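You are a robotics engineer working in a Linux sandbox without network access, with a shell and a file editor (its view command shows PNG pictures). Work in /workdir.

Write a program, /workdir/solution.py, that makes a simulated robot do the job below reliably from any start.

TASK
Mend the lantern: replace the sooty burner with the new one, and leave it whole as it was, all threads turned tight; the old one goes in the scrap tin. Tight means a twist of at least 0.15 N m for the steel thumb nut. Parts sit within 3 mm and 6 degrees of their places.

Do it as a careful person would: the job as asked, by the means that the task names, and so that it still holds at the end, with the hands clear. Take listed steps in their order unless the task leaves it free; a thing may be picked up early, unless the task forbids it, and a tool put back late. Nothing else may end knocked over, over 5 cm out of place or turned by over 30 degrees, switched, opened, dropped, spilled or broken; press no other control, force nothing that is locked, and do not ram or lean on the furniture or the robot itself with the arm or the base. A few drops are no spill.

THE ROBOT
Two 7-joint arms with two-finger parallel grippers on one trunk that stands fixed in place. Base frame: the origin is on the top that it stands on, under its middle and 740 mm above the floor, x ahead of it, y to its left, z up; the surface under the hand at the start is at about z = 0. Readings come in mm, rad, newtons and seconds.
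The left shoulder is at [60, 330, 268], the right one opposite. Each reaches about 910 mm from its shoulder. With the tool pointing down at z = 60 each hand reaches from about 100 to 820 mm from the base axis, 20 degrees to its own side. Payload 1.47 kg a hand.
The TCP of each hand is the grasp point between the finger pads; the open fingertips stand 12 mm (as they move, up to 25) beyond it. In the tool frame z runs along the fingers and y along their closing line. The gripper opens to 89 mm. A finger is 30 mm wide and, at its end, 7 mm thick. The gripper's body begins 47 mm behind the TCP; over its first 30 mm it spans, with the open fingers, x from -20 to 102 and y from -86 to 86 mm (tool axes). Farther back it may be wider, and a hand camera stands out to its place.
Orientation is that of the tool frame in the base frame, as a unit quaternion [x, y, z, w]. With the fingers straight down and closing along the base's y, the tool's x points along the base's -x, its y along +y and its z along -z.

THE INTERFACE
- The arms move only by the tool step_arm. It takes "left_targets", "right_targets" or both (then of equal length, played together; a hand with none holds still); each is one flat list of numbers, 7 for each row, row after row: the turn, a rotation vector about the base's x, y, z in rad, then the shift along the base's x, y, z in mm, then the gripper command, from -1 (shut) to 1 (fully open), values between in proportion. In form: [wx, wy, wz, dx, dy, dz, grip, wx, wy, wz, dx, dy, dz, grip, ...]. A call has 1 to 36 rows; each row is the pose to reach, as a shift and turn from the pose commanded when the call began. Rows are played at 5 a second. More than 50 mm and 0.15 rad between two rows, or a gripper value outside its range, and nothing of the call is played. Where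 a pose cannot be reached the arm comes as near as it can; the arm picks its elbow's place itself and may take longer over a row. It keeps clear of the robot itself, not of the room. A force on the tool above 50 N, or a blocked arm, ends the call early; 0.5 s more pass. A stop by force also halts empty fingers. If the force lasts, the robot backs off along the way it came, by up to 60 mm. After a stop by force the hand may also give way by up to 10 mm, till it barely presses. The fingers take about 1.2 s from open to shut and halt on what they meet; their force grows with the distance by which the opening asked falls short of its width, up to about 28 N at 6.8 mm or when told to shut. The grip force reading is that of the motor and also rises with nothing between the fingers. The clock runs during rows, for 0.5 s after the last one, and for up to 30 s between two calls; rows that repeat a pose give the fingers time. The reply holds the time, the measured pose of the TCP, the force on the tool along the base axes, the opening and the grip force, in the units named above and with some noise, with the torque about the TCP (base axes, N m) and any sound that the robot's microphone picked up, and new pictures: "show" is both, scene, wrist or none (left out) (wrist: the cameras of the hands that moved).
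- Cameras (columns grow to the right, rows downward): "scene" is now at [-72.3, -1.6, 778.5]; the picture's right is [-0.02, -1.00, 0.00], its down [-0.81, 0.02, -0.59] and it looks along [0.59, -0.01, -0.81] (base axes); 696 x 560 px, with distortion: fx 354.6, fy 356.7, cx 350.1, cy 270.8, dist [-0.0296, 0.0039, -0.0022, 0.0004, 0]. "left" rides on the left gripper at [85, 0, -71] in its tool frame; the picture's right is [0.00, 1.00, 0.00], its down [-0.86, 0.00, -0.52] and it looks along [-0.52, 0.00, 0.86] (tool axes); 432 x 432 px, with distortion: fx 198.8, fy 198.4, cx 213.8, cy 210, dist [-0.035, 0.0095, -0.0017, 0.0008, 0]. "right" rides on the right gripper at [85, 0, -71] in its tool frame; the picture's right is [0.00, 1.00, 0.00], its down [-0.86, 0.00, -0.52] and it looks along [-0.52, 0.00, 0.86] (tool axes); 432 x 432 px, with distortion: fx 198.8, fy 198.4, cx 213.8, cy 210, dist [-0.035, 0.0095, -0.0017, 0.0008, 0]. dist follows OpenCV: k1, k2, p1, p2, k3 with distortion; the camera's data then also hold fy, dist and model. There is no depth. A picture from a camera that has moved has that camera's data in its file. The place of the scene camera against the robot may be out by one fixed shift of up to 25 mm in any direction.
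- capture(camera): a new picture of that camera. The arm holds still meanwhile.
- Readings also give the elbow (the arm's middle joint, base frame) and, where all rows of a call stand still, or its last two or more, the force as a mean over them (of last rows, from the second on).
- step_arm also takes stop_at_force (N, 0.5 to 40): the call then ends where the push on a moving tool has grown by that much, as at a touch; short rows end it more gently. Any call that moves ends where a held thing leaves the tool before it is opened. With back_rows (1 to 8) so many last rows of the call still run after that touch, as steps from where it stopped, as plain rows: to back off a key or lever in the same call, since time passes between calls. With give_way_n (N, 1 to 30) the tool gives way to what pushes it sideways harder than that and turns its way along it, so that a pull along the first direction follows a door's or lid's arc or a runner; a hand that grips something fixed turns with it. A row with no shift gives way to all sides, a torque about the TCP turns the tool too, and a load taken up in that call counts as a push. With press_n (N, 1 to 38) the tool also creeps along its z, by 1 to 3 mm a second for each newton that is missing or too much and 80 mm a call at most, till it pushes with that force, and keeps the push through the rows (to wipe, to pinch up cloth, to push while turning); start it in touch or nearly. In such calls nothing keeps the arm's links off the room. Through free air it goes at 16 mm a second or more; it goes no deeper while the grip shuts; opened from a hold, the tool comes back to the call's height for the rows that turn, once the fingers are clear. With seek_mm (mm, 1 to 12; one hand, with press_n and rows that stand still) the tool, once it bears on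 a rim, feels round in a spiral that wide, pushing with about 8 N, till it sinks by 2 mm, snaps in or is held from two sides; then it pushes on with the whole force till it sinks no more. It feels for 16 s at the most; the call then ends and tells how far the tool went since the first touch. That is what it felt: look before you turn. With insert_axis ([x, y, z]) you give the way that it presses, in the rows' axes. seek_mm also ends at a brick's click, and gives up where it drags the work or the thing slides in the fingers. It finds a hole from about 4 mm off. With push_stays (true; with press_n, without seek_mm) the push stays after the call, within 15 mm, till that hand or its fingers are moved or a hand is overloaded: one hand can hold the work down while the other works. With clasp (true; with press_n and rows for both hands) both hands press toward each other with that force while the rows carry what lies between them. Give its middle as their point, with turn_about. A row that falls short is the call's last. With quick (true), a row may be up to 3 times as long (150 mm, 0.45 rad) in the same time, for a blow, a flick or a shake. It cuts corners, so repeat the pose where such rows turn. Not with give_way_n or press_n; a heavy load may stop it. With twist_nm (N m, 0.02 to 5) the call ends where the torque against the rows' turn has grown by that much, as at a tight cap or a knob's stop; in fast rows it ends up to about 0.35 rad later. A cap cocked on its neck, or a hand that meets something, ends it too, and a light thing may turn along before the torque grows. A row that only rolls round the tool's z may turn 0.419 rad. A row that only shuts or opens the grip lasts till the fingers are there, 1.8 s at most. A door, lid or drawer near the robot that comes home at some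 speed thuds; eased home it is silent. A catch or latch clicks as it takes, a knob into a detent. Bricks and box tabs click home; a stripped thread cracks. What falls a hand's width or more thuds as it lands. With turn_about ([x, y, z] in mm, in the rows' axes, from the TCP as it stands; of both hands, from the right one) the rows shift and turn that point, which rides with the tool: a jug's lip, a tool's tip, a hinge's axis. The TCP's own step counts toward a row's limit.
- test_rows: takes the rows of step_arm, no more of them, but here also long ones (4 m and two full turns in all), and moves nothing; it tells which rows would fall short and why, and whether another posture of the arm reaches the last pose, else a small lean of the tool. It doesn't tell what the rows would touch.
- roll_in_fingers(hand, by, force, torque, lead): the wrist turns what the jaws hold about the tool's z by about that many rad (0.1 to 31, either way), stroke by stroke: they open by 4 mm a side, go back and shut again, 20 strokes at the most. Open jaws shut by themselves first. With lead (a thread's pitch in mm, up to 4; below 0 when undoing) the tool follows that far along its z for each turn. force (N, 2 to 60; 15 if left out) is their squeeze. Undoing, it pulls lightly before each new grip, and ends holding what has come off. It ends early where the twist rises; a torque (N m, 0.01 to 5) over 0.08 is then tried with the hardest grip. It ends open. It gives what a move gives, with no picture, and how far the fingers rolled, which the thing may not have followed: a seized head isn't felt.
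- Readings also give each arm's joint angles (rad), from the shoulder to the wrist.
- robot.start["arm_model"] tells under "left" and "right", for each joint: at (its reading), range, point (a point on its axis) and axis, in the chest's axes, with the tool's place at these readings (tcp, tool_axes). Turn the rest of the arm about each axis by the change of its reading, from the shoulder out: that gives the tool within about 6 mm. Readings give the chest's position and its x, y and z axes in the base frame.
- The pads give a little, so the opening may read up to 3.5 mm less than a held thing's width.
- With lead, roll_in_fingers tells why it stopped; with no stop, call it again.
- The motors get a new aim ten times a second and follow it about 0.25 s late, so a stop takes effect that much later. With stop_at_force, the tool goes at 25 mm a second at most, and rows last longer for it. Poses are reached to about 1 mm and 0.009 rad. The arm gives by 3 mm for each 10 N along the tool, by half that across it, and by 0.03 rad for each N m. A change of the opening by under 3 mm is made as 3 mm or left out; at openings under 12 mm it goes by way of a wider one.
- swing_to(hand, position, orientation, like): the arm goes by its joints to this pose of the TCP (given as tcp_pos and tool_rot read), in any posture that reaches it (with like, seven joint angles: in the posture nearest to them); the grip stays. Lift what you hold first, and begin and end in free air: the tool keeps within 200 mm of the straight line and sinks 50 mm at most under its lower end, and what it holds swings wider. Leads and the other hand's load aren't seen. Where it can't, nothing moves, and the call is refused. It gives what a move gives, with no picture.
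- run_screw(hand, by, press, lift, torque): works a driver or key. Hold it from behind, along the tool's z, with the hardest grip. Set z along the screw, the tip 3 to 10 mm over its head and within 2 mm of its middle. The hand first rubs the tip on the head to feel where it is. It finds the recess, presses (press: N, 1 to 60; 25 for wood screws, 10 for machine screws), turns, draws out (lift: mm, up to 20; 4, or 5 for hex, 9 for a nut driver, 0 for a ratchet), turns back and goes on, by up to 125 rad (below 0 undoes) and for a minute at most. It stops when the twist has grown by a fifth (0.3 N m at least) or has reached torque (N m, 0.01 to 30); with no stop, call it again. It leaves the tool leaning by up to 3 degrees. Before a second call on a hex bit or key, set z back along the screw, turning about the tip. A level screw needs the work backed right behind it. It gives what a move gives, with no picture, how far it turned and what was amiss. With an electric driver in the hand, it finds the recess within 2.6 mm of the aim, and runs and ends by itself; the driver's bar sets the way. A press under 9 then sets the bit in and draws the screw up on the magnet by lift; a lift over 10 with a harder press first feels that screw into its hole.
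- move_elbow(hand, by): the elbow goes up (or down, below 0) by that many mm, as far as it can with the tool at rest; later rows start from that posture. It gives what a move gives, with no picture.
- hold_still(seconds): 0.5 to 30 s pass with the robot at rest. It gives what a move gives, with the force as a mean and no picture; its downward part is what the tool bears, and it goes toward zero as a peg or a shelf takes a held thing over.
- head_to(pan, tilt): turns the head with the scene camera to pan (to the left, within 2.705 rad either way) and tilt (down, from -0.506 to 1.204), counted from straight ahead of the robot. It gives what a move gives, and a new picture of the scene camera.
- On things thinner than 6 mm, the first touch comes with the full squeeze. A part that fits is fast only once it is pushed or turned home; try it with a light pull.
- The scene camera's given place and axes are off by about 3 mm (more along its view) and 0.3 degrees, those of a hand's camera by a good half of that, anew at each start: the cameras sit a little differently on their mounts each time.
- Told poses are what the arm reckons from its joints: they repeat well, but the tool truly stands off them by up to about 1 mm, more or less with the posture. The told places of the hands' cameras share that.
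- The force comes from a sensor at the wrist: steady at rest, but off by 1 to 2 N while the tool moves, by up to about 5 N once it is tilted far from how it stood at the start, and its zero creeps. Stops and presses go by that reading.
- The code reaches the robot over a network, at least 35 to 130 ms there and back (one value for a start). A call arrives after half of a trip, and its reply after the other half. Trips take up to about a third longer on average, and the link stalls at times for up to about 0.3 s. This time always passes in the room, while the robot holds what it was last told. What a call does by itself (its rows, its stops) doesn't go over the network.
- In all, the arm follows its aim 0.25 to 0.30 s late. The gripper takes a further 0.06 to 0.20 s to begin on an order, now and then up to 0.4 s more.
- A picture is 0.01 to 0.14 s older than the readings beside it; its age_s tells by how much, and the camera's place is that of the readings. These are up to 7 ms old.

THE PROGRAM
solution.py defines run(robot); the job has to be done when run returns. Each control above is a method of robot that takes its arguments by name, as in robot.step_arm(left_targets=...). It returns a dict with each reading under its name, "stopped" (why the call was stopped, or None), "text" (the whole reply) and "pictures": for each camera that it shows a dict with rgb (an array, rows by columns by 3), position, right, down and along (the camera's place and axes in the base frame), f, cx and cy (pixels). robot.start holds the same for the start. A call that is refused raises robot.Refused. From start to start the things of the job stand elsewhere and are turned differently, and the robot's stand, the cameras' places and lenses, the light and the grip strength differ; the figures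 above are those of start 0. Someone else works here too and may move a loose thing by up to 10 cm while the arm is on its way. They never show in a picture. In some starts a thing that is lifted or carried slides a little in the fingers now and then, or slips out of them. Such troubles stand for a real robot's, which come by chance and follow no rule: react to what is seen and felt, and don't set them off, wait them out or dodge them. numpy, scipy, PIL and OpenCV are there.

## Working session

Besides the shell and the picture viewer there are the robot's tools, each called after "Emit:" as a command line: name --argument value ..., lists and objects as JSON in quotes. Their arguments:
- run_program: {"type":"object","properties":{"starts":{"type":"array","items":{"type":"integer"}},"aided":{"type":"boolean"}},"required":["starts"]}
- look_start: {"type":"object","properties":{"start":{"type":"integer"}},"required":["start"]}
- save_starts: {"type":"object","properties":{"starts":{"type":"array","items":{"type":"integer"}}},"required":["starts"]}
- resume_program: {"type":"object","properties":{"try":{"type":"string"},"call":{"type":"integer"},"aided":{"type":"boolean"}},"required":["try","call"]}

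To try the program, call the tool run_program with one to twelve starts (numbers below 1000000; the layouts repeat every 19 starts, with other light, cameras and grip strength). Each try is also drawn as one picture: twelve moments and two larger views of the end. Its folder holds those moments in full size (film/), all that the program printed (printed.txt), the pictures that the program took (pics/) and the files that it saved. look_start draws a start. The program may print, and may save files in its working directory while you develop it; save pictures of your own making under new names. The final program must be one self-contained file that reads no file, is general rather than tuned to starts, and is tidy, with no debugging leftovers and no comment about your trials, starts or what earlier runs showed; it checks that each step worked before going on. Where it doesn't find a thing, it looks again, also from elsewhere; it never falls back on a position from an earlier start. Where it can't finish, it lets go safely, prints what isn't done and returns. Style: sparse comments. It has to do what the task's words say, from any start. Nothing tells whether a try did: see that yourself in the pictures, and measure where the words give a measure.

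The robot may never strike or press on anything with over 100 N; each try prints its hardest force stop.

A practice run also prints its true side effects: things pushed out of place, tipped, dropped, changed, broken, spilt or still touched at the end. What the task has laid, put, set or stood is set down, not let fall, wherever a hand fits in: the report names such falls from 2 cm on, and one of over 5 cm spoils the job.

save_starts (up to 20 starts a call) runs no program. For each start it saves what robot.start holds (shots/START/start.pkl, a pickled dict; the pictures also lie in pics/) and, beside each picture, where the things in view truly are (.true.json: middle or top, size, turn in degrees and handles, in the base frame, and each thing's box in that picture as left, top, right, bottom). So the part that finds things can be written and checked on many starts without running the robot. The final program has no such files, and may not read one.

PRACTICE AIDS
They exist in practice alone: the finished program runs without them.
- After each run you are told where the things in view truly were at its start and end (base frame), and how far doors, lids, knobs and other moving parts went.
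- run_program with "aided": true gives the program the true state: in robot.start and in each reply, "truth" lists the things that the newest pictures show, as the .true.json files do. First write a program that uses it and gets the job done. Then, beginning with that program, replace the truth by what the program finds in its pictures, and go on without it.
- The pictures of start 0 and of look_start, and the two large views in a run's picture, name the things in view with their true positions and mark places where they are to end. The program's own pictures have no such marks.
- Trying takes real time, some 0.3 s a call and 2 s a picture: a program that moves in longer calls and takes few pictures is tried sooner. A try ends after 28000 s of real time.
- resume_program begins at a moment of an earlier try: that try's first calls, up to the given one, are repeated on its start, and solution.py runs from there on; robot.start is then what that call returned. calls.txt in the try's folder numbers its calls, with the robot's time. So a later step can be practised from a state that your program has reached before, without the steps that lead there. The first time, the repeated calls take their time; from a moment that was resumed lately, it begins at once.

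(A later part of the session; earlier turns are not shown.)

```bash
cd /workdir && cat src/40_things.py src/50_hands.py src/55_eyes.py
```

```text
# ---------------------------------------------------------------- the things of the job

LEANS = np.array([-40, -30, -20, 0, 20, 30, 40, 50, 60]) * DEG


@dataclass
class Hold:
    grips: list                 # tool poses in the thing's frame
    width: float                # between the pads
    opening: float              # of the fingers on their way to it
    doubt: float = 4.0          # by how much the width may differ


def low_tool(point, yaw, lean, opening):
    """The tool pose whose fingers pass a point as far as the table lets them, and how far that is."""
    overlap = min((point[2] - 1.5 - 15 * abs(np.sin(lean))) / np.cos(lean), 12)
    return backed(downward(*point, yaw, lean), fingertip(opening) - overlap), overlap


@dataclass(eq=False)
class Thing:
    name: str
    shape: list
    bulk: np.ndarray            # balls that enclose it
    colour: str
    radius: float
    hold: Hold = None
    waist: tuple = ()           # the height at which it is taken when it lies awkwardly, and its width there
    rests: tuple = ()           # the tilts and spins, in degrees, at which it can lie on the table
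    seat: np.ndarray = None     # its pose on the lantern's base
    depth: float = 0.0          # how far it sinks into its seat
    play: float = 0.0           # how far off it may be and still go in
    yaws: tuple = (0, 90)       # angles in degrees from the line of the posts at which the hand fits there
    round: bool = False
    seated: bool = False
    fast: bool = False          # it is known to be home in its seat, and tight if it is a nut
    lost: bool = False          # it has to be looked for near its place
    toppled: bool = False       # it is not known to be upright
    place: np.ndarray = None
    missed: list = field(default_factory=list)      # points at which it seemed to be, but was not to be had

    def balls_at(self, T):
        return np.c_[apply(T, self.bulk[:, :3]), self.bulk[:, 3]]

    def wrapped(self, margin):
        """A screen that covers the thing with a margin."""
        points = self.bulk[:, None, :3] + (self.bulk[:, None, 3:] + margin) * SPHERE[::3]
        return [Solid(None, points.reshape(-1, 3), hides=False)], self.place

    def grounded(self, T):
        """The pose raised or lowered until the thing touches the table."""
        return raised(T, -min(apply(T, solid.points)[:, 2].min() for solid in self.shape))

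    def drop(self):
        self.seated, self.fast, self.lost, self.toppled = False, False, True, True

    def miss(self, touched=True):
        """It was not where it seemed to be. If it was touched, or missed before, it may have toppled."""
        if self.rests and not self.fast and (touched or self.missed):
            self.drop()
        self.missed.append(self.balls_at(self.place)[0, :3])
        self.lost = not self.seated

    def misses_at(self, T):
        return sum(norm(self.balls_at(T)[0, :3] - point) < 30 for point in self.missed)

    def waist_hold(self, place):
        """Level pinches across the waist as the thing lies there. A nut is stubby enough for any side."""
        (height, width), axis = self.waist, place[:3, 2]
        stubby, grips = self.shape is NUT, []
        for turn, lean in product(np.arange(0, 360, 30 if stubby or axis[2] > 0.94 else 180) * DEG, LEANS):
            tool, overlap = low_tool(apply(place, height * UP), np.arctan2(axis[1], axis[0]) + turn, lean, width)
            grip = inverse(place) @ tool
            if overlap > -2.5 and (self.round or abs(grip[1, 1]) < 0.75):
                grips.append(grip)
        return Hold(grips, width, width + 12, 12 if stubby else 5)


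def from_above(height, step):
    return [downward(0, 0, height, angle * DEG) for angle in range(0, 360, step)]


def lantern_base():
    bulk = balls(*[((*(38 * c), 16), (*(38 * c), 16), 29) for c in circle(12)],
                 *[((x, 0, 45), (x, 0, 160), 12) for x in (POST, -POST)])
    by_the_cap = [backed(downward(0, 0, 180, yaw * DEG, lean * DEG), 14)
                  for yaw in range(15, 360, 30) for lean in (0, 13, -13, 24, -24)]
    return Thing("lantern", BASE, bulk, "blue", 66, Hold(by_the_cap, 51.5, 61))


def thumb_nut(name, x):
    return Thing(name, NUT, balls(((0, 0, 8), (0, 0, 8), 14)), "grey", 12, Hold(from_above(30, 45), 22.5, 32),
                 waist=(9.3, 22.5), rests=((0, 0), (90, 0), (180, 0)),
                 seat=standing(x, 0, 156), depth=5.2, play=0.8, round=True)


def hood():
    bulk = balls(((0, 0, 18), (0, 0, 26), 33), ((0, 0, 56), (0, 0, 56), 13), ((-54, 0, 10), (54, 0, 10), 12))
    return Thing("hood", HOOD + HOLES, bulk, "blue", 32, Hold(from_above(72, 180), 4.2, 20, 2.5),
                 waist=(36.5, 51.5), rests=((0, 0), *product([100], (-22, 0, 22)), *product([124], (-30, -10, 10, 30))),
                 seat=standing(0, 0, 144), depth=16.7, play=1.1)


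def globe():
    bulk = balls(((0, 0, 45), (0, 0, 28), 39), ((0, 0, 82), (0, 0, 82), 31))
    return Thing("globe", GLOBE, bulk, "glass", 38, Hold(from_above(106, 30), 50.2, 64),
                 waist=(101, 50), rests=((0, 0), (103.5, 0)),
                 seat=standing(0, 0, 50), depth=6.7, play=1.8, yaws=(0, 40), round=True)


def burner(name, shape, colour):
    bulk = balls(((0, 0, 16), (0, 0, 16), 31), ((0, -36, 12), (0, -36, 12), 9))
    return Thing(name, shape, bulk, colour, 29, Hold(from_above(49, 18), 27.7, 38),
                 waist=(15, 57), rests=((0, 0), (139, 33), (139, -33), (149, 0)),
                 seat=standing(0, 0, 36), depth=9.7, play=0.9, yaws=(26, 44.5))


def scrap_tin():
    return Thing("scrap tin", TIN, balls(*[((-38, y, 10), (38, y, 10), 31) for y in (-28, 28)]), "grey", 52)


class Table:
    """Where each thing is thought to be."""

    def __init__(self):
        self.lantern, self.hood, self.globe, self.tin = lantern_base(), hood(), globe(), scrap_tin()
        self.nuts = [thumb_nut("first thumb nut", POST), thumb_nut("second thumb nut", -POST)]
        self.old, self.new = burner("sooty burner", SOOTY, "soot"), burner("new burner", BURNER, "brass")
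        self.parts = [*self.nuts, self.hood, self.globe, self.old, self.new]
        for part in self.parts:
            part.seated = part.fast = part is not self.new
        self.room = None
        self.home = None        # where the lantern stood when it was first touched

    @property
    def things(self):
        return [thing for thing in (self.lantern, self.tin, *self.parts) if thing.place is not None]

    @property
    def seated(self):
        return [part for part in self.parts if part.seated]

    @property
    def assembly(self):
        return [self.lantern, *self.seated]

    def set_lantern(self, place):
        before, self.lantern.place = self.lantern.place, place
        for part in self.seated:
            part.place = place @ (part.seat if before is None else inverse(before) @ part.place)


# ---------------------------------------------------------------- driving an arm

CAMERA = pose((85.1, 0, -70.3), (-0.426, -0.426, 1.529))


class Arm:
    """`aim` is the pose last commanded; `load` is the thing held, by `hold`, with the tool at `grip`."""

    def __init__(self, robot, side):
        self.robot, self.side, self.reply = robot, side, robot.start
        self.mount, self.calibrated = Mount(1.5, 0.003), False
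        self.bias = np.zeros(3)
        self.load = self.hold = self.grip = None
        self.opening = WIDE
        view = View(robot.start["pictures"][side], self.mount)
        self.bias = (view.told @ inverse(CAMERA) - self.tool)[:3, 3]
        self.aim = self.tool

    def reading(self, name):
        return np.array(self.reply[f"{self.side}_{name}"], float)

    @property
    def joints(self):
        return self.reading("joint angles")

    @property
    def width(self):
        return float(self.reading("gripper_width"))

    @property
    def strain(self):
        """The upward force on the tool, and the twist about the upright."""
        return np.array([self.reading("contact_force")[2], self.reading("torque")[2]])

    @property
    def tool(self):
        return pose(self.reading("tcp_pos") + self.bias, Rotation.from_quat(self.reading("tool_rot")).as_rotvec())

    @property
    def ends(self):
        load = self.load.balls_at(inverse(self.grip)) if self.load else NO_BALLS
        return np.vstack([finger_balls(self.width), load])

    @property
    def balls(self):
        return body(self.side, self.joints, self.ends)[0]

    def call(self, control, aim, **arguments):
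        self.reply = control(**arguments)
        stopped = self.reply["stopped"] or ""
        self.aim = self.tool if stopped else aim
        if self.load:
            self.load.place = self.tool @ inverse(self.grip)
            if self.width < 0.4 * self.hold.width or "left the tool" in stopped:
                thing, self.load = self.load, None
                thing.drop()
                raise Trouble(f"the {thing.name} slipped out of the fingers")
        return stopped

    def play(self, steps, **stop):
        """Go through (pose, opening) rows. Returns False where the asked stop ended them."""
        for first in range(0, len(steps), 36):
            rows = [float(value) for T, opening in steps[first:first + 36]
                    for value in (*turn_between(self.aim, T), *(T - self.aim)[:3, 3], 2 * opening / WIDE - 1)]
            goal, self.opening = steps[first:first + 36][-1]
            stopped = self.call(self.robot.step_arm, goal, **{f"{self.side}_targets": rows}, **stop)
            if stopped and not stop:
                raise Trouble(stopped)
            if stopped:
                return False
            if gap(self.tool, goal) > 8:
                raise Trouble(f"the {self.side} arm fell short")
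        return True

    def line(self, goal, step=20.0, turn=0.12):
        count = int(np.ceil(max(gap(self.aim, goal) / step, norm(turn_between(self.aim, goal)) / turn, 1)))
        return [between(self.aim, goal, (k + 1) / count) for k in range(count)]

    def glide(self, goal, step=20.0, turn=0.12, rest=0, **stop):
        return self.play([(T, self.opening) for T in self.line(goal, step, turn) + [goal] * rest], **stop)

    def ease(self, goal, step=5.0):
        """Move slowly where nothing ought to be touched."""
        if not self.glide(goal, step, stop_at_force=4):
            raise Trouble(f"the {self.side} hand met something")

    def set_opening(self, opening):
        if opening != self.opening:
            self.play([(self.aim, opening)])

    def swing(self, joints):
        """Returns why the arm did not get there, if it didn't."""
        goal = tool_at(self.side, joints)
        try:
            return self.call(self.robot.swing_to, goal, hand=self.side, like=joints.tolist(),
                             position=goal[:3, 3].tolist(),
                             orientation=Rotation.from_matrix(goal[:3, :3]).as_quat().tolist())
        except self.robot.Refused:
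            return "refused"

    def rest(self):
        self.call(self.robot.hold_still, self.aim, seconds=0.8)
        return self.strain


# ---------------------------------------------------------------- looking

class Eyes:
    PANS = (2.2, 1.1, 0.0, -1.1, -2.2)

    def __init__(self, robot, arms, table):
        self.robot, self.arms, self.table = robot, arms, table
        self.head, self.head_shift = Mount(5, 0.005), np.zeros(3)

    def head_views(self, pans=PANS):
        views = [View(self.robot.head_to(pan=pan, tilt=0.95)["pictures"]["scene"], self.head) for pan in pans]
        for view in views:
            view.told[:3, 3] += self.head_shift
            view.blank(np.vstack([TRUNK[:-3], *[arm.balls for arm in self.arms.values()]]))
        return views

    def hand_view(self, arm, reply=None):
        view = View((reply or self.robot.capture(camera=arm.side))["pictures"][arm.side], arm.mount)
        view.screens = [(fingers(arm.width), view.told @ inverse(CAMERA))]
        view.blank(np.vstack([TRUNK, arm.balls[:sum(BALL_LINK < 6)], self.arms[OTHER[arm.side]].balls]))
        return view

    def start_view(self, arm):
        """The first picture of a hand's camera, whose mount is fitted to the fingers in it."""
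        bare = View(self.robot.start["pictures"][arm.side], arm.mount)
        if refine(OPEN_FINGERS, bare.told @ inverse(CAMERA), [bare], [0] * 6, (7, 5, 3, 2, 1.5, 1.5), True)[1] < 0.6:
            arm.mount = Mount(1.5, 0.003)
        return self.hand_view(arm, self.robot.start)

    def calibrate_hand(self, views):
        """Fit the turn of a hand's camera to views of the lantern from several sides."""
        lantern = self.table.lantern
        shape, views = self.shape_of(lantern, firm=True), self.among(lantern, views)
        self.settle(lantern, refine(shape, lantern.place, views, calibrate=True)[0])

    def calibrate_head(self, views):
        """Shift the head's views so that they show the lantern where a hand's camera found it."""
        lantern, rows, misses = self.table.lantern, [0.4 * np.eye(3)], [np.zeros(3)]
        shape = self.shape_of(lantern)
        for view in views:
            outline = Outline(shape, lantern.place, view)
            if outline.weights.sum() > 0.7 * outline.whole + 5:
                ray = (lantern.place - view.camera)[:3, 3]
                rows.append(np.c_[np.eye(2), -ray[:2] / ray[2]])
                misses.append((lantern.place - search(shape, lantern.place, [view], 44, 2)[0])[:2, 3])
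        shift = np.linalg.lstsq(np.vstack(rows), np.concatenate(misses), rcond=None)[0]
        self.head_shift += shift
        for view in views:
            view.told[:3, 3] += shift

    def shape_of(self, thing, firm=False):
        """The lantern comes with its parts. These have play, so in its firm shape they only hide it."""
        if thing is not self.table.lantern:
            return thing.shape
        bare = not (self.table.old.seated or self.table.new.seated)
        return BASE + COLLAR * bare + [solid.looking(None) if firm or part.shape is GLOBE else solid
                                       for part in self.table.seated
                                       for solid in placed(part.shape, inverse(thing.place) @ part.place)]

    def others(self, thing):
        own = self.table.assembly if thing is self.table.lantern else [thing]
        return [other for other in self.table.things if other not in own and not other.lost]

    def among(self, thing, views):
        screens = [(other.shape, other.place) for other in self.others(thing)]
        return [view.behind(screens) for view in views]

    @staticmethod
    def is_good(thing, quality):
        return quality > (0.42 if thing.toppled or thing.shape is GLOBE else 0.5)

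    def settle(self, thing, place):
        thing.lost, thing.toppled = False, tilt_of(place) > 15 * DEG
        if thing is self.table.lantern:
            self.table.set_lantern(place)
        # The hood looks the same from both sides: of its two poses, the one nearer to the last is taken.
        if thing is self.table.hood and place[:3, 0] @ thing.place[:3, 0] < 0:
            place = place @ standing(0, 0, 0, np.pi)
        thing.place = place

    def fit(self, thing, place, views):
        shift, turn = (1, 0.02) if thing.seated else (50, 0.04)
        level = pose(place[:3, 3])
        shape = placed(self.shape_of(thing, firm=True), inverse(level) @ place)
        found, quality = refine(shape, level, views, (shift, shift, 0, 0, 0, turn * (thing.toppled or not thing.round)))
        return found @ inverse(level) @ place, quality

    def confirm(self, thing, views):
        """Fit the thing close to where it is thought to be; if it isn't there, it counts as lost."""
        place, views = thing.place, self.among(thing, views)
        if not thing.seated:
            plain = not thing.round and not any(arm.load for arm in self.arms.values())
            yaws = np.arange(-15, 16, 3) * DEG if plain else (0,)
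            place = search(self.shape_of(thing), place, views, 7.5, 1.5, yaws)[0]
        place, quality = self.fit(thing, place, views)
        if self.is_good(thing, quality):
            self.settle(thing, place)
        elif not thing.seated:
            thing.miss(touched=False)
            self.find(thing, views, thing.place[:2, 3])
            raise Trouble(f"the {thing.name} is not where it was")

    def patches(self, thing, views, near, span):
        """Likely points for the thing, by its colour, outside what other things cover."""
        screens = [other.wrapped(5) for other in self.others(thing)]
        plan = Plan([view.behind(screens) for view in views], np.clip(thing.bulk[:, 2].mean(), 8, 20), near)
        where = norm(GRID - near) < span
        if self.table.room:
            where &= (self.table.room.margin > 0) & (self.table.room.free > 0)
        nearness = 0.4 + 0.6 / (1 + (norm(GRID - thing.place[:2, 3]) / 200) ** 2) if thing.toppled else 1
        return plan.patches(thing.colour, thing.radius, where * nearness)

    def find(self, thing, views, near):
        """Look for the thing standing anywhere around a point."""
        if thing.toppled:
            return False
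        shape, fits = self.shape_of(thing), []
        points, views = self.patches(thing, views, near, 260), self.among(thing, views)
        for point in points:
            place = search(shape, standing(*point, 0, yaw_of(thing.place)), views, 30, 2)[0]
            if not thing.round:
                place = search(shape, place, views, 9, 3, np.arange(0, 360, 6) * DEG)[0]
                place = search(shape, place, views, 3, 1.5, np.arange(-6, 7, 2) * DEG)[0]
            place, quality = self.fit(thing, place, views)
            outlines = [Outline(shape, place, view) for view in views]
            fits.append((place, quality * max(outline.weights.sum() / (outline.whole + 1e-6) for outline in outlines)))
        place, quality = max(fits, key=lambda fit: fit[1], default=(None, 0))
        if self.is_good(thing, quality):
            self.settle(thing, self.facing(place, views) if thing is self.table.lantern else place)
        return not thing.lost

    def find_fallen(self, thing, views, near, in_tin=False):
        """Tell from close views which way up the thing lies: the way whose outline explains the most edges."""
        views, step, fits = self.among(thing, views), thing.radius / 12 + 0.5, []
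        span = max(8 * step, (60 - thing.radius) * in_tin)
        for tilt, spin in thing.rests:
            rest = pose(turn=(tilt * DEG, 0, 0)) @ standing(0, 0, 0, spin * DEG) @ pose(-thing.bulk[0, :3])
            rest, plain = thing.grounded(rest), thing.round and tilt % 180 == 0
            shape, rocking = placed(thing.shape, rest), 0.04 * bool(tilt)
            for yaws in [(0,)] if plain else np.arange(0, 360, 7.5).reshape(4, -1) * DEG:
                place = search(shape, standing(*near, TIN_FLOOR * in_tin), views, span, step, yaws)[0]
                place, quality = refine(shape, place, views, (9, 9, 10 * rocking, rocking, rocking, 0 if plain else 0.2))
                seen = sum(Outline(shape, place, view).weights.sum() for view in views)
                fits.append(((quality - 0.3) * seen, quality, place @ rest))
        _, quality, place = max(fits, key=lambda fit: fit[0])
        if self.is_good(thing, quality - 0.08 * (thing.misses_at(place) + in_tin)):
            self.settle(thing, place)
        return not thing.lost

    def find_seated(self, thing, views):
        """Look whether a dropped part has fallen into its seat, or onto the rim of it."""
        seat = raised(self.table.lantern.place @ thing.seat, THREAD * (thing.shape is NUT))
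        views, yaws = self.among(thing, views), (0,) if thing.round else np.arange(0, 360, 4) * DEG
        places = [search(thing.shape, raised(seat, rise), views, span, 1.5, yaws)[0]
                  for rise, span in ((0, 1.5), (thing.depth, thing.radius / 5))]
        place, quality = max((self.fit(thing, place, views) for place in places), key=lambda fit: fit[1])
        thing.seated = self.is_good(thing, quality + 0.05 - 0.2 * thing.misses_at(place))
        if thing.seated:
            self.settle(thing, place)
        return thing.seated

    def facing(self, place, views):
        """Of the lantern's two poses half a turn apart, the one with the brass filler cap where it is seen."""
        shape, tally = self.shape_of(self.table.lantern), 0.0
        tops = np.array([(x, side * y, 42.5) for side in (-1, 1) for x in (-3, 3) for y in (42, 48)])
        for view in views:
            pixels = view.project(apply(place, tops))
            shown = sample(view.clear, pixels) * ~hidden(shape, apply(inverse(place), view.camera[:3, 3]), tops)
            tally -= (shown * sample(view.tones, pixels)[:, 1]) @ np.sign(tops[:, 1])
        return place if tally > 0 else spun(place, np.pi)

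    def check_grip(self, arm, view):
        """See how the load sits in the fingers, in which it may have slid."""
        thing, pinch = arm.load, arm.tool @ pose((0, 0, 19))
        held = inverse(pinch) @ thing.place
        shape, spin = placed(thing.shape, held), 0 if thing.round else 0.08
        found, quality = refine(shape, pinch, [view], (1.5, 0.5, 0, 0, 0, spin), (5, 4, 3, 2, 1.5))
        slid, slid_quality = refine(shape, pinch, [view], (0.5, 0.5, 4, 0, 0.05, spin), (8, 6, 4, 3, 2, 1.5))
        if (pinch - slid)[2, 3] > 1.5 and slid_quality > quality - 0.02 or slid_quality > quality + 0.1:
            found, quality = slid, slid_quality
        if self.is_good(thing, quality):
            thing.place = found @ held
            arm.grip = inverse(thing.place) @ arm.tool
```

```bash
cd /workdir && cat src/60_planner.py
```

```text
# ---------------------------------------------------------------- planning

STROKE = 90 * DEG
SWIVELS = (0.0, 0.45, -0.45)
LIFT = 36                   # of a part over the table


@dataclass
class Way:
    """How a hand gets at a thing: it is empty at poses[0], holds it at poses[1], and is clear with it at poses[-1]."""
    side: str
    poses: np.ndarray
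    joints: np.ndarray
    cost: float
    hold: Hold = None


class Planner:
    def __init__(self, arms, table):
        self.arms, self.table, self.worker = arms, table, None
        self.dead_ends = []         # (side, tool pose) to which no route was found
        self.trail = []             # (arm, joints) from which each swing began
        self.taken = []             # points on the table at which a part could not be set down
        self.whim, self.dice = 0.0, np.random.default_rng(0)        # a random cost that varies plans after failures
        self.bumps = {side: np.zeros((0, 7)) for side in HANDS}     # postures in which an arm was stopped

    def clearance(self, side, joints, ends=finger_balls(WIDE), ignore=(), swing=False, alone=True):
        """For rows of joint angles, the room to spare beyond the safety margins.

        swing: for a swing from where the arm is, not for slow work. alone: the other arm is taken to make way.
        """
        own = body(side, joints, ends)
        link = np.append(BALL_LINK, np.full(len(ends), 8))
        moving, is_end, is_arm = own[:, link > 1], link[link > 1] == 8, link[link > 1] < 7
        centres, radii = moving[..., :3], moving[..., 3]
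        things = [thing.balls_at(thing.place) for thing in self.table.things
                  if thing not in ignore and not (thing.lost and thing.place[2, 3] > 5)]
        other = body(OTHER[side], self.arms[OTHER[side]].joints)[0, :sum(BALL_LINK < 2) if alone else None]
        room, wall_margin = self.table.room, max(40 - 3 * len(self.dead_ends), 25)
        if swing:
            wall_margin = min(wall_margin, room.from_walls(self.arms[side].balls[sum(BALL_LINK < 2):]).min() - 10)
        over = np.maximum(centres[..., 2] - Room.CLUTTER_HEIGHT, 0)
        may_graze = is_end & (not swing)
        spare = np.min([apart(moving, other) - (20 if alone else 32),
                        apart(moving, TRUNK) - 8,
                        apart(moving, np.vstack([NO_BALLS, *things])) - np.where(may_graze, -3, 5),
                        room.from_walls(moving) - wall_margin,
                        np.hypot(on_grid(room.free, centres), over) - radii - np.where(may_graze, -15, 12),
                        np.where(is_end, 1e3, 4 * (centres[..., 2] - radii - np.where(is_arm, 20, 3)))], 0)
        hand, root = own[:, link > 4, None], own[:, None, link < 3]
        folded = norm(hand[..., :3] - root[..., :3]) - hand[..., 3] - root[..., 3] - 12
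        bumped = 300 * cdist(np.atleast_2d(joints)[:, :4], self.bumps[side][:, :4]).min(1, initial=9) - 90
        return np.min([spare.min(1), folded.min((1, 2)), bumped], 0)

    def risk(self, side, joints):
        """For rows of joint angles, a cost for coming near a wall with the upper part of the arm."""
        own = body(side, joints)
        near = (70 - self.table.room.from_walls(own)) * (own[..., 2] > Room.CLUTTER_HEIGHT)
        return (near.max(1).clip(0) / 15) ** 2

    def follow(self, side, paths, opening=WIDE, ignore=(), loads=None):
        """The best Way along each path of tool poses, or None; `loads` must be clear at the paths' ends."""
        paths = np.array(paths)
        best = [None] * len(paths)
        cramp = max(200 - self.table.room.from_walls(np.array([*FOOT[side], 0, 0])), 0)
        for swivel in SWIVELS if len(paths) else ():
            joints, valid = postures(side, paths, swivel)
            joints = joints.reshape(len(paths), -1, 7)
            usable = np.flatnonzero(valid.reshape(len(paths), -1).all(1) & (np.ptp(joints, axis=1).max(1) < 2.6))
            if not len(usable):
                continue
            rows = joints[usable].reshape(-1, 7)
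            spares = self.clearance(side, rows, finger_balls(opening), ignore).reshape(len(usable), -1).min(1)
            for k, spare, risk in zip(usable, spares, self.risk(side, rows).reshape(len(usable), -1).max(1)):
                slack = np.minimum(joints[k] - LOWEST, HIGHEST - joints[k]).min()
                crowding = max(260 - norm(paths[k, -1, :2, 3] - FOOT[OTHER[side]]), 0)
                cost = (max(40 - spare, 0) + 25 * risk + 60 * max(0.35 - slack, 0) + 0.3 * crowding + cramp
                        + 30 * abs(swivel) + 2 * abs(joints[k, 0, 6]) + self.whim * self.dice.random())
                cost += 150 * sum(side == tried and min(gap(T, end) for T in paths[k]) < 40
                                  for tried, end in self.dead_ends)
                if spare < 0 or best[k] and best[k].cost < cost:
                    continue
                if loads is None or self.clearance(side, joints[k, -1], *loads[k])[0] > 0:
                    best[k] = Way(side, paths[k], joints[k], cost)
        return best

    def ways(self, side, thing, place, seated, hold):
        """For each grip that has one, the best Way to take the thing from that place or put it there."""
        base, paths, owners = self.table.lantern.place, [], []
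        in_tin = int(gap(self.table.tin.place, place) < 50)
        for k, grip in enumerate(hold.grips):
            tool = place @ grip
            height, angle = tool[2, 3] - base[2, 3], wrap(2 * (yaw_of(tool) - yaw_of(base))) / 2
            if not seated:
                options = [[backed(tool, 48), tool, raised(tool, lift / 2), raised(tool, lift)]
                           for lift in (LIFT, LIFT + 32)[in_tin:]]
            elif thing.shape is NUT:
                high = raised(tool, 256 - height)
                options = [[spun(high, -STROKE / 2), tool, spun(tool, -STROKE), high]]
                options *= int(abs(angle - STROKE / 2) < 0.1)
            elif not thing.yaws[0] * DEG <= abs(angle) + 1e-6 <= thing.yaws[1] * DEG:
                options = []
            elif thing.shape is GLOBE:
                lifted = raised(tool, 46)
                options = [[raised(tool, 56), tool, lifted, out]
                           for out in (pose(95 * base[:3, 1]) @ lifted, pose(-95 * base[:3, 1]) @ lifted,
                                       raised(tool, 140))]
            else:
                high = raised(tool, grip[2, 3] + 196 - height)
                options = [[high, tool, between(tool, high, 0.5), high]]
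            paths += options
            owners += [k] * len(options)
        ignore = [thing, *self.table.assembly] if seated else [thing]
        ignore += [self.table.tin] * in_tin
        loads = [(thing.balls_at(inverse(hold.grips[k])), set(ignore) - {self.table.lantern}) for k in owners]
        found = {}
        for k, way in zip(owners, self.follow(side, paths, hold.opening, ignore, loads)):
            if way:
                way.cost += 0.4 * (way.poses[-1] - way.poses[1])[2, 3]
                way.hold = replace(hold, grips=[hold.grips[k]])
                found[k] = way if k not in found or way.cost < found[k].cost else found[k]
        return found

    def picks(self, thing):
        return [way for side in HANDS for way in self.ways(side, thing, thing.place, thing.seated, thing.hold).values()]

    def effort(self, way):
        return 3 * abs(way.joints[0] - self.arms[way.side].joints).max() + 60 * (way.side != self.worker)

    @staticmethod
    def carrying(start, put):
        return 4 * abs(put.joints[-1] - start).sum() + 250 * past_trunk(put.side, start, put.joints[-1])[0]

    def transfer(self, thing, start, seated, goals, into_seat):
        """The best (pick, put, goal) for moving a thing from start to one of the goals, earlier ones preferred."""
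        picks = {side: self.ways(side, thing, start, seated, thing.hold) for side in HANDS}
        plans = []
        for rank, goal in enumerate(goals):
            if any(rank > found + 5 and cost < 220 or rank > found + 30 for found, cost, _ in plans):
                break
            for side, options in picks.items():
                takes = list(options.values())
                hold = replace(thing.hold, grips=[take.hold.grips[0] for take in takes])
                for k, put in self.ways(side, thing, goal, into_seat, hold).items():
                    swing = abs(put.joints[-1] - takes[k].joints[-1]).max()
                    plans.append((rank, takes[k].cost + put.cost + self.effort(takes[k]) + 4 * swing + 3 * rank,
                                  (takes[k], put, goal)))
        return min(plans, key=lambda plan: plan[1])[2] if plans else None

    def unloading(self, arm, spots):
        """The best (put, spot) for what the arm holds, or None."""
        hold = replace(arm.hold, grips=[arm.grip])
        plans = [(put.cost + self.carrying(arm.joints, put) + 3 * rank, (put, spot)) for rank, spot in enumerate(spots)
                 for put in self.ways(arm.side, arm.load, spot, False, hold).values()]
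        return min(plans, key=lambda plan: plan[0])[1] if plans else None

    def stopover(self, thing, spots, goals, into_seat):
        """The best transfer to one of the spots, there to change the grip or the hand on the way to a goal."""
        options = []
        for spot in spots:
            first = len(options) < 8 and self.transfer(thing, thing.place, thing.seated, [spot], False)
            second = first and self.transfer(thing, spot, False, goals, into_seat)
            if second:
                options.append((sum(way.cost for way in first[:2] + second[:2]), first))
        return min(options, key=lambda option: option[0])[1] if options else None

    def turnings(self, thing, place):
        """Triples of a pick by the waist, a lean for putting down, and the tilt that this takes away; the best first."""
        tilt, options = tilt_of(place), []
        for side in HANDS:
            for pick, lean in product(self.ways(side, thing, place, False, thing.waist_hold(place)).values(), LEANS):
                gain = tilt - tilt_of(downward(0, 0, 0, 0, lean) @ inverse(pick.hold.grips[0]))
                askew = np.arcsin(abs(pick.hold.grips[0][2, 1]).clip(0, 1))
                if abs(gain) < DEG or askew < 0.2 and gain > (75 if thing.round else 85) * DEG:
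                    strain = abs(lean) / 2 + np.sin(2 * askew) / 2 - tilt_of(pick.poses[1]) - 3 * gain
                    options.append((strain / DEG + 0.5 * (pick.cost + self.effort(pick)), (pick, lean, gain)))
        return [option for _, option in sorted(options, key=lambda option: option[0])]

    def rescue(self, thing):
        """The best (pick, put, goal) that turns a thing toward upright, or else brings it to where that can be done."""
        lantern = self.table.lantern
        for pick, lean, gain in self.turnings(thing, thing.place):
            grip, plans = pick.hold.grips[0], []
            corners = [(x, 0, fingertip(pick.hold.width)) for x in (-15, 15)]
            points = self.spots(thing, (thing.place + lantern.place)[:3, 3] / 2, [pick.side], 150)
            for point, yaw in product(points[norm(points - thing.place[:2, 3]) > 50][:28:4], np.arange(8) * np.pi / 4):
                goal = downward(0, 0, 0, yaw, lean) @ inverse(grip)
                goal = thing.grounded(pose((*(point - goal[:2, 3]), 0)) @ goal)
                goal = raised(goal, max(-apply(goal @ grip, corners)[:, 2].min(), 0))
                plans += [(put.cost + self.carrying(pick.joints[-1], put), put, goal)
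                          for put in self.ways(pick.side, thing, goal, False, pick.hold).values()]
            for _, put, goal in sorted(plans, key=lambda plan: plan[0]):
                if gain > DEG or not thing.toppled or any(later > DEG for *_, later in self.turnings(thing, goal)[:1]):
                    return pick, put, goal
        return None

    def sweep(self, thing):
        """The best Way for the shut fingers to push a thing that no grip gets at into the open, or None."""
        bulk, paths, gains = thing.balls_at(thing.place), [], []
        for out, length in product(np.c_[circle(24), np.zeros(24)], (50, 100, 150)):
            room = np.minimum(*self.room_at(bulk[0, :2] + np.linspace(0, length, 12)[:, None] * out[:2], thing))
            behind = ((bulk[:, :3] - bulk[0, :3]) @ out - bulk[:, 3]).min()
            if room.min() < min(room[0] - 3, thing.radius + 8):
                continue
            for (turn, half), lean in product(((90, 8), (-90, 8), (0, 15), (180, 15)), (-0.5, 0, 0.5)):
                start = low_tool(bulk[0, :3] + (behind - half - 3) * out, np.arctan2(out[1], out[0]) + turn * DEG,
                                 lean, SHUT)[0]
                end = pose((length + 6) * out) @ start
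                if start[:3, 2] @ out > -0.1:
                    paths.append([backed(start, 48), start, between(start, end, 0.5), end, backed(end, 48)])
                    gains.append(room[-1] - 0.3 * length - 2 * half)
        ways = [(0.3 * (way.cost + self.effort(way)) - gain, replace(way, hold=Hold([], SHUT, SHUT)))
                for side in HANDS for gain, way in zip(gains, self.follow(side, paths, SHUT, [thing])) if way]
        return min(ways, key=lambda option: option[0])[1] if ways else None

    def room_at(self, points, thing):
        """How far points on the table are from all that stands on it but the thing, and from its edge."""
        spare = np.minimum(on_grid(self.table.room.free, points), norm(points) - 110)
        for point, radius in [*product(FOOT.values(), [110]), *product(self.taken, [40])]:
            spare = np.minimum(spare, norm(points - point) - radius)
        for other in self.table.things:
            if other is not thing and not other.seated:
                bulk = other.balls_at(other.place)
                spare = np.minimum(spare, (cdist(points, bulk[:, :2]) - bulk[:, 3]).min(1))
        return spare, on_grid(self.table.room.margin, points)

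    def spots(self, thing, near, sides=HANDS, elbow_room=85):
        """Free points on the table for a thing, the handiest first."""
        points = GRID[::7, ::7].reshape(-1, 2)
        spare, edge = np.array(self.room_at(points, thing)) - (norm(thing.bulk[:, :2]) + thing.bulk[:, 3]).max()
        strain = np.array([np.maximum(abs(norm(points - FOOT[side]) - 460) - 160, 0) for side in sides]).min(0)
        cost = (norm(points - near[:2]) + 4 * np.maximum(elbow_room - spare, 0) + 2 * np.maximum(170 - edge, 0)
                + 3 * strain)
        free = (spare > 25) & (edge > 50) & (strain < 90)
        return points[free][np.argsort(cost[free])]

    def route(self, side, goal, alone=False):
        """Postures to pass on the way to the goal, or None."""
        arm = self.arms[side]
        start, others = arm.joints, (arm.ends, [arm.load], True, alone)
        both = np.array([start, goal])
        needed = min(self.clearance(side, both, *others).min() - 2, 8)
        floor = min(np.subtract(*body(side, both, arm.ends)[:, sum(BALL_LINK < 7):, 2:].T).min() - 12, 45)
        weights = np.array([1, 1.5, 0.5, 1.5, 0.3, 0.3, 0.3])

        def toll(a, b):
            """The cost of a swing for each unit of its length; 0 where it is not clear."""
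            line = np.linspace(a, b, 3 + int((abs(b - a) * (25, 25, 15, 20, 10, 10, 5)).max()))
            hand = body(side, line, arm.ends)[:, sum(BALL_LINK < 7):]
            clear = (hand[..., 2] - hand[..., 3]).min() > floor and self.clearance(side, line, *others).min() > needed
            return 1 + self.risk(side, line).mean() if clear else 0

        if 0 < toll(start, goal) < 1.3:
            return [goal]
        nodes = self.waypoints(side, start, goal)
        nodes = np.vstack([both, nodes[self.clearance(side, nodes, *others) > needed]])
        lengths, risks = cdist(nodes * weights, nodes * weights) + 0.15, self.risk(side, nodes)
        costs, checked = lengths * (1 + (risks + risks[:, None]) / 2), set()
        doubts = list(product((0, 1), range(len(nodes))))
        for _ in range(600):
            for a, b in doubts:
                costs[a, b] = costs[b, a] = lengths[a, b] * toll(nodes[a], nodes[b])
                checked |= {(a, b), (b, a)}
            onward, chain = dijkstra(costs, indices=1, return_predecessors=True)[1], [0]
            while onward[chain[-1]] >= 0:
                chain.append(onward[chain[-1]])
            doubts = [pair for pair in zip(chain, chain[1:]) if pair not in checked]
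            if not doubts:
                return list(nodes[chain[1:]]) or None
        return None

    def swept(self, side, goal):
        """Balls that fill the way which the arm would take to the goal if it were alone."""
        stops = [self.arms[side].joints, *(self.route(side, goal, alone=True) or [goal])]
        return body(side, np.vstack([np.linspace(a, b, 6) for a, b in zip(stops, stops[1:])])).reshape(-1, 4)

    def waypoints(self, side, start, goal):
        """Postures of the way that the arm came, and around the straight way: nearer, farther and higher."""
        tools = [tool_at(side, joints) for joints in np.linspace(start, goal, 5)]
        low = max(tools[0][2, 3], tools[-1][2, 3])
        nodes = [joints for arm, joints in self.trail if arm.side == side][-10:]
        nodes += [joints - (0, shoulder, 0, elbow, 0, 0, 0) for joints in (start, goal)
                  for shoulder, elbow in ((0.2, 0), (0.5, 0), (0.3, 0.4), (0, 0.5)) if joints[3] - elbow > LOWEST[3]]
        for tool, joints in product(tools, (start, goal)):
            out = tool[:2, 3] - FOOT[side]
            lattice = [downward(*(FOOT[side] + out * reach / norm(out)), height, np.arctan2(out[1], out[0]))
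                       for reach in (norm(out), 190, 240, 400, 560) for height in (low, low + 50, low + 130, 400, 480)]
            options, valid = postures(side, lattice, joints[2])
            options[:, 6] = joints[6]
            nodes.append(options[valid])
        return np.vstack(nodes)

    def rests(self, side, busy):
        """Postures in which the arm is clear of the room and of the busy balls, the best first."""
        tools = [downward(*(FOOT[side] + reach * out), 390, np.arctan2(out[1], out[0]))
                 for reach in (240, 320, 440) for out in circle(24)]
        joints = np.vstack([rows[valid] for rows, valid in (postures(side, tools, swivel) for swivel in SWIVELS)])
        room = apart(body(side, joints)[:, sum(BALL_LINK < 2):], busy).min(1)
        spare, here = self.clearance(side, joints, swing=True, alone=False), self.arms[side].joints
        risks = self.risk(side, np.linspace(here, joints, 8).reshape(-1, 7)).reshape(8, -1)
        score = (np.minimum(room, 150) + 3 * np.minimum(room, 40) + 3 * np.minimum(spare, 25)
                 - 30 * (joints[:, 0] + joints[:, 2] + 0.4) ** 2 - 60 * abs(joints[:, 2])
                 - 250 * past_trunk(side, here, joints) - 40 * (abs(joints - here).max(1) > 0.1)
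                 - 60 * risks[-1] - 20 * risks.max(0))
        usable = (spare > 0) & (room > 10)
        return joints[usable][np.argsort(-score[usable])]

    def viewpoints(self, point, height):
        """Ways to poses from which a hand's camera sees the point, the handiest first."""
        ways = []
        for side, back in product(HANDS, (20, 100)):
            tools = [[downward(*(point[:2] - back * out), height, np.arctan2(out[1], out[0]))] for out in circle(12)]
            ways += [(way.cost + self.effort(way) + back / 5, way) for way in self.follow(side, tools) if way]
        return [way for _, way in sorted(ways, key=lambda option: option[0])]

    def awkwardness(self, place):
        """How hard it is for the better arm to get at all parts of a lantern that stands there, and that arm."""
        here, costs = self.table.lantern.place, []
        self.table.set_lantern(place)
        for side in HANDS:
            worst = 0.0
            for part in self.table.seated:
                if worst < np.inf:
                    ways = self.ways(side, part, part.place, True, part.hold).values()
                    worst = max(worst, min([way.cost - 0.4 * (way.poses[-1] - way.poses[1])[2, 3] for way in ways],
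                                           default=np.inf))
            costs.append((worst, side))
        self.table.set_lantern(here)
        return min(costs)

    def course(self, goal):
        """Places for the lantern to pass on its way to the goal, round the loose things or else over them."""
        start, whole = self.table.lantern.place, self.table.assembly
        low = np.vstack([thing.balls_at(thing.place) for thing in self.table.things if thing not in whole])
        across, options = np.cross(UP, (goal - start)[:3, 3]), []
        for bow in np.arange(-0.6, 0.61, 0.05):
            places = [pose(bow * np.sin(np.pi * share) * across) @ between(start, goal, share)
                      for share in np.linspace(0, 1, 5)]
            line = np.vstack([np.linspace(a[:2, 3], b[:2, 3], 6) for a, b in zip(places, places[1:])])
            fixed = np.min([on_grid(self.table.room.free, line), on_grid(self.table.room.margin, line),
                            norm(line) - 60, norm(line - (45, 0)) - 30, norm(line - (-80, 0)) - 30,
                            *[norm(line - foot) - 65 for foot in FOOT.values()]], 0)
            loose = (cdist(line, low[:, :2]) - low[:, 3]).min(1)
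            if fixed.min() > min(fixed[[0, -1]].min() - 2, 85) and loose[-1] > 72:
                lift = 14 if loose.min() > min(loose[[0, -1]].min() - 2, 82) else 58
                options.append((lift + 10 * abs(bow) - min(loose.min(), fixed.min(), 130) / 10,
                                [raised(place, lift) for place in places]))
        return min(options, key=lambda option: option[0])[1] if options else None

    def haul(self, goal):
        """The best Way to carry the whole lantern to the goal, or None."""
        start, hold, course = self.table.lantern.place, self.table.lantern.hold, self.course(goal)
        paths = [[backed(start @ grip, 62), *[place @ grip for place in (start, *course, goal)], backed(goal @ grip, 62)]
                 for grip in hold.grips if course]
        ways = [way for side in HANDS for way in self.follow(side, paths, hold.opening, self.table.assembly) if way]
        for way in ways:
            way.cost += 3 * (way.poses[2] - way.poses[1])[2, 3] + 0.6 * (np.pi - tilt_of(way.poses[1])) / DEG
            way.hold = hold
        return min(ways, key=lambda way: way.cost + self.effort(way), default=None)

    def tightness(self, points):
        """A cost for too little room around the lantern to pick up a part that falls there."""
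        room = self.table.room
        posts = np.min([norm(points - post) for post in (*FOOT.values(), (0, 0))], 0)
        return 0.4 * sum(np.maximum(wish - has, 0) for wish, has in (
            (290, on_grid(room.free, points)), (300, on_grid(room.margin, points)), (300, posts)))

    def workplace(self):
        """Where the lantern is best worked on, if not where it stands."""
        lantern, here = self.table.lantern, self.table.lantern.place
        best, best_cost = None, self.awkwardness(here)[0] + self.tightness(here[None, :2, 3])[0] - 20
        points = self.spots(lantern, here[:3, 3])
        floors = self.tightness(points) + 0.03 * norm(points - here[:2, 3])
        for k in np.argsort(floors)[:60]:
            if floors[k] > best_cost:
                break
            goal = standing(*points[k], here[2, 3], yaw_of(here))
            cost = floors[k] + self.awkwardness(goal)[0]
            way = cost < best_cost and self.haul(goal)
            if way and cost + 0.3 * way.cost < best_cost:
                best, best_cost = goal, cost + 0.3 * way.cost
        return best
```

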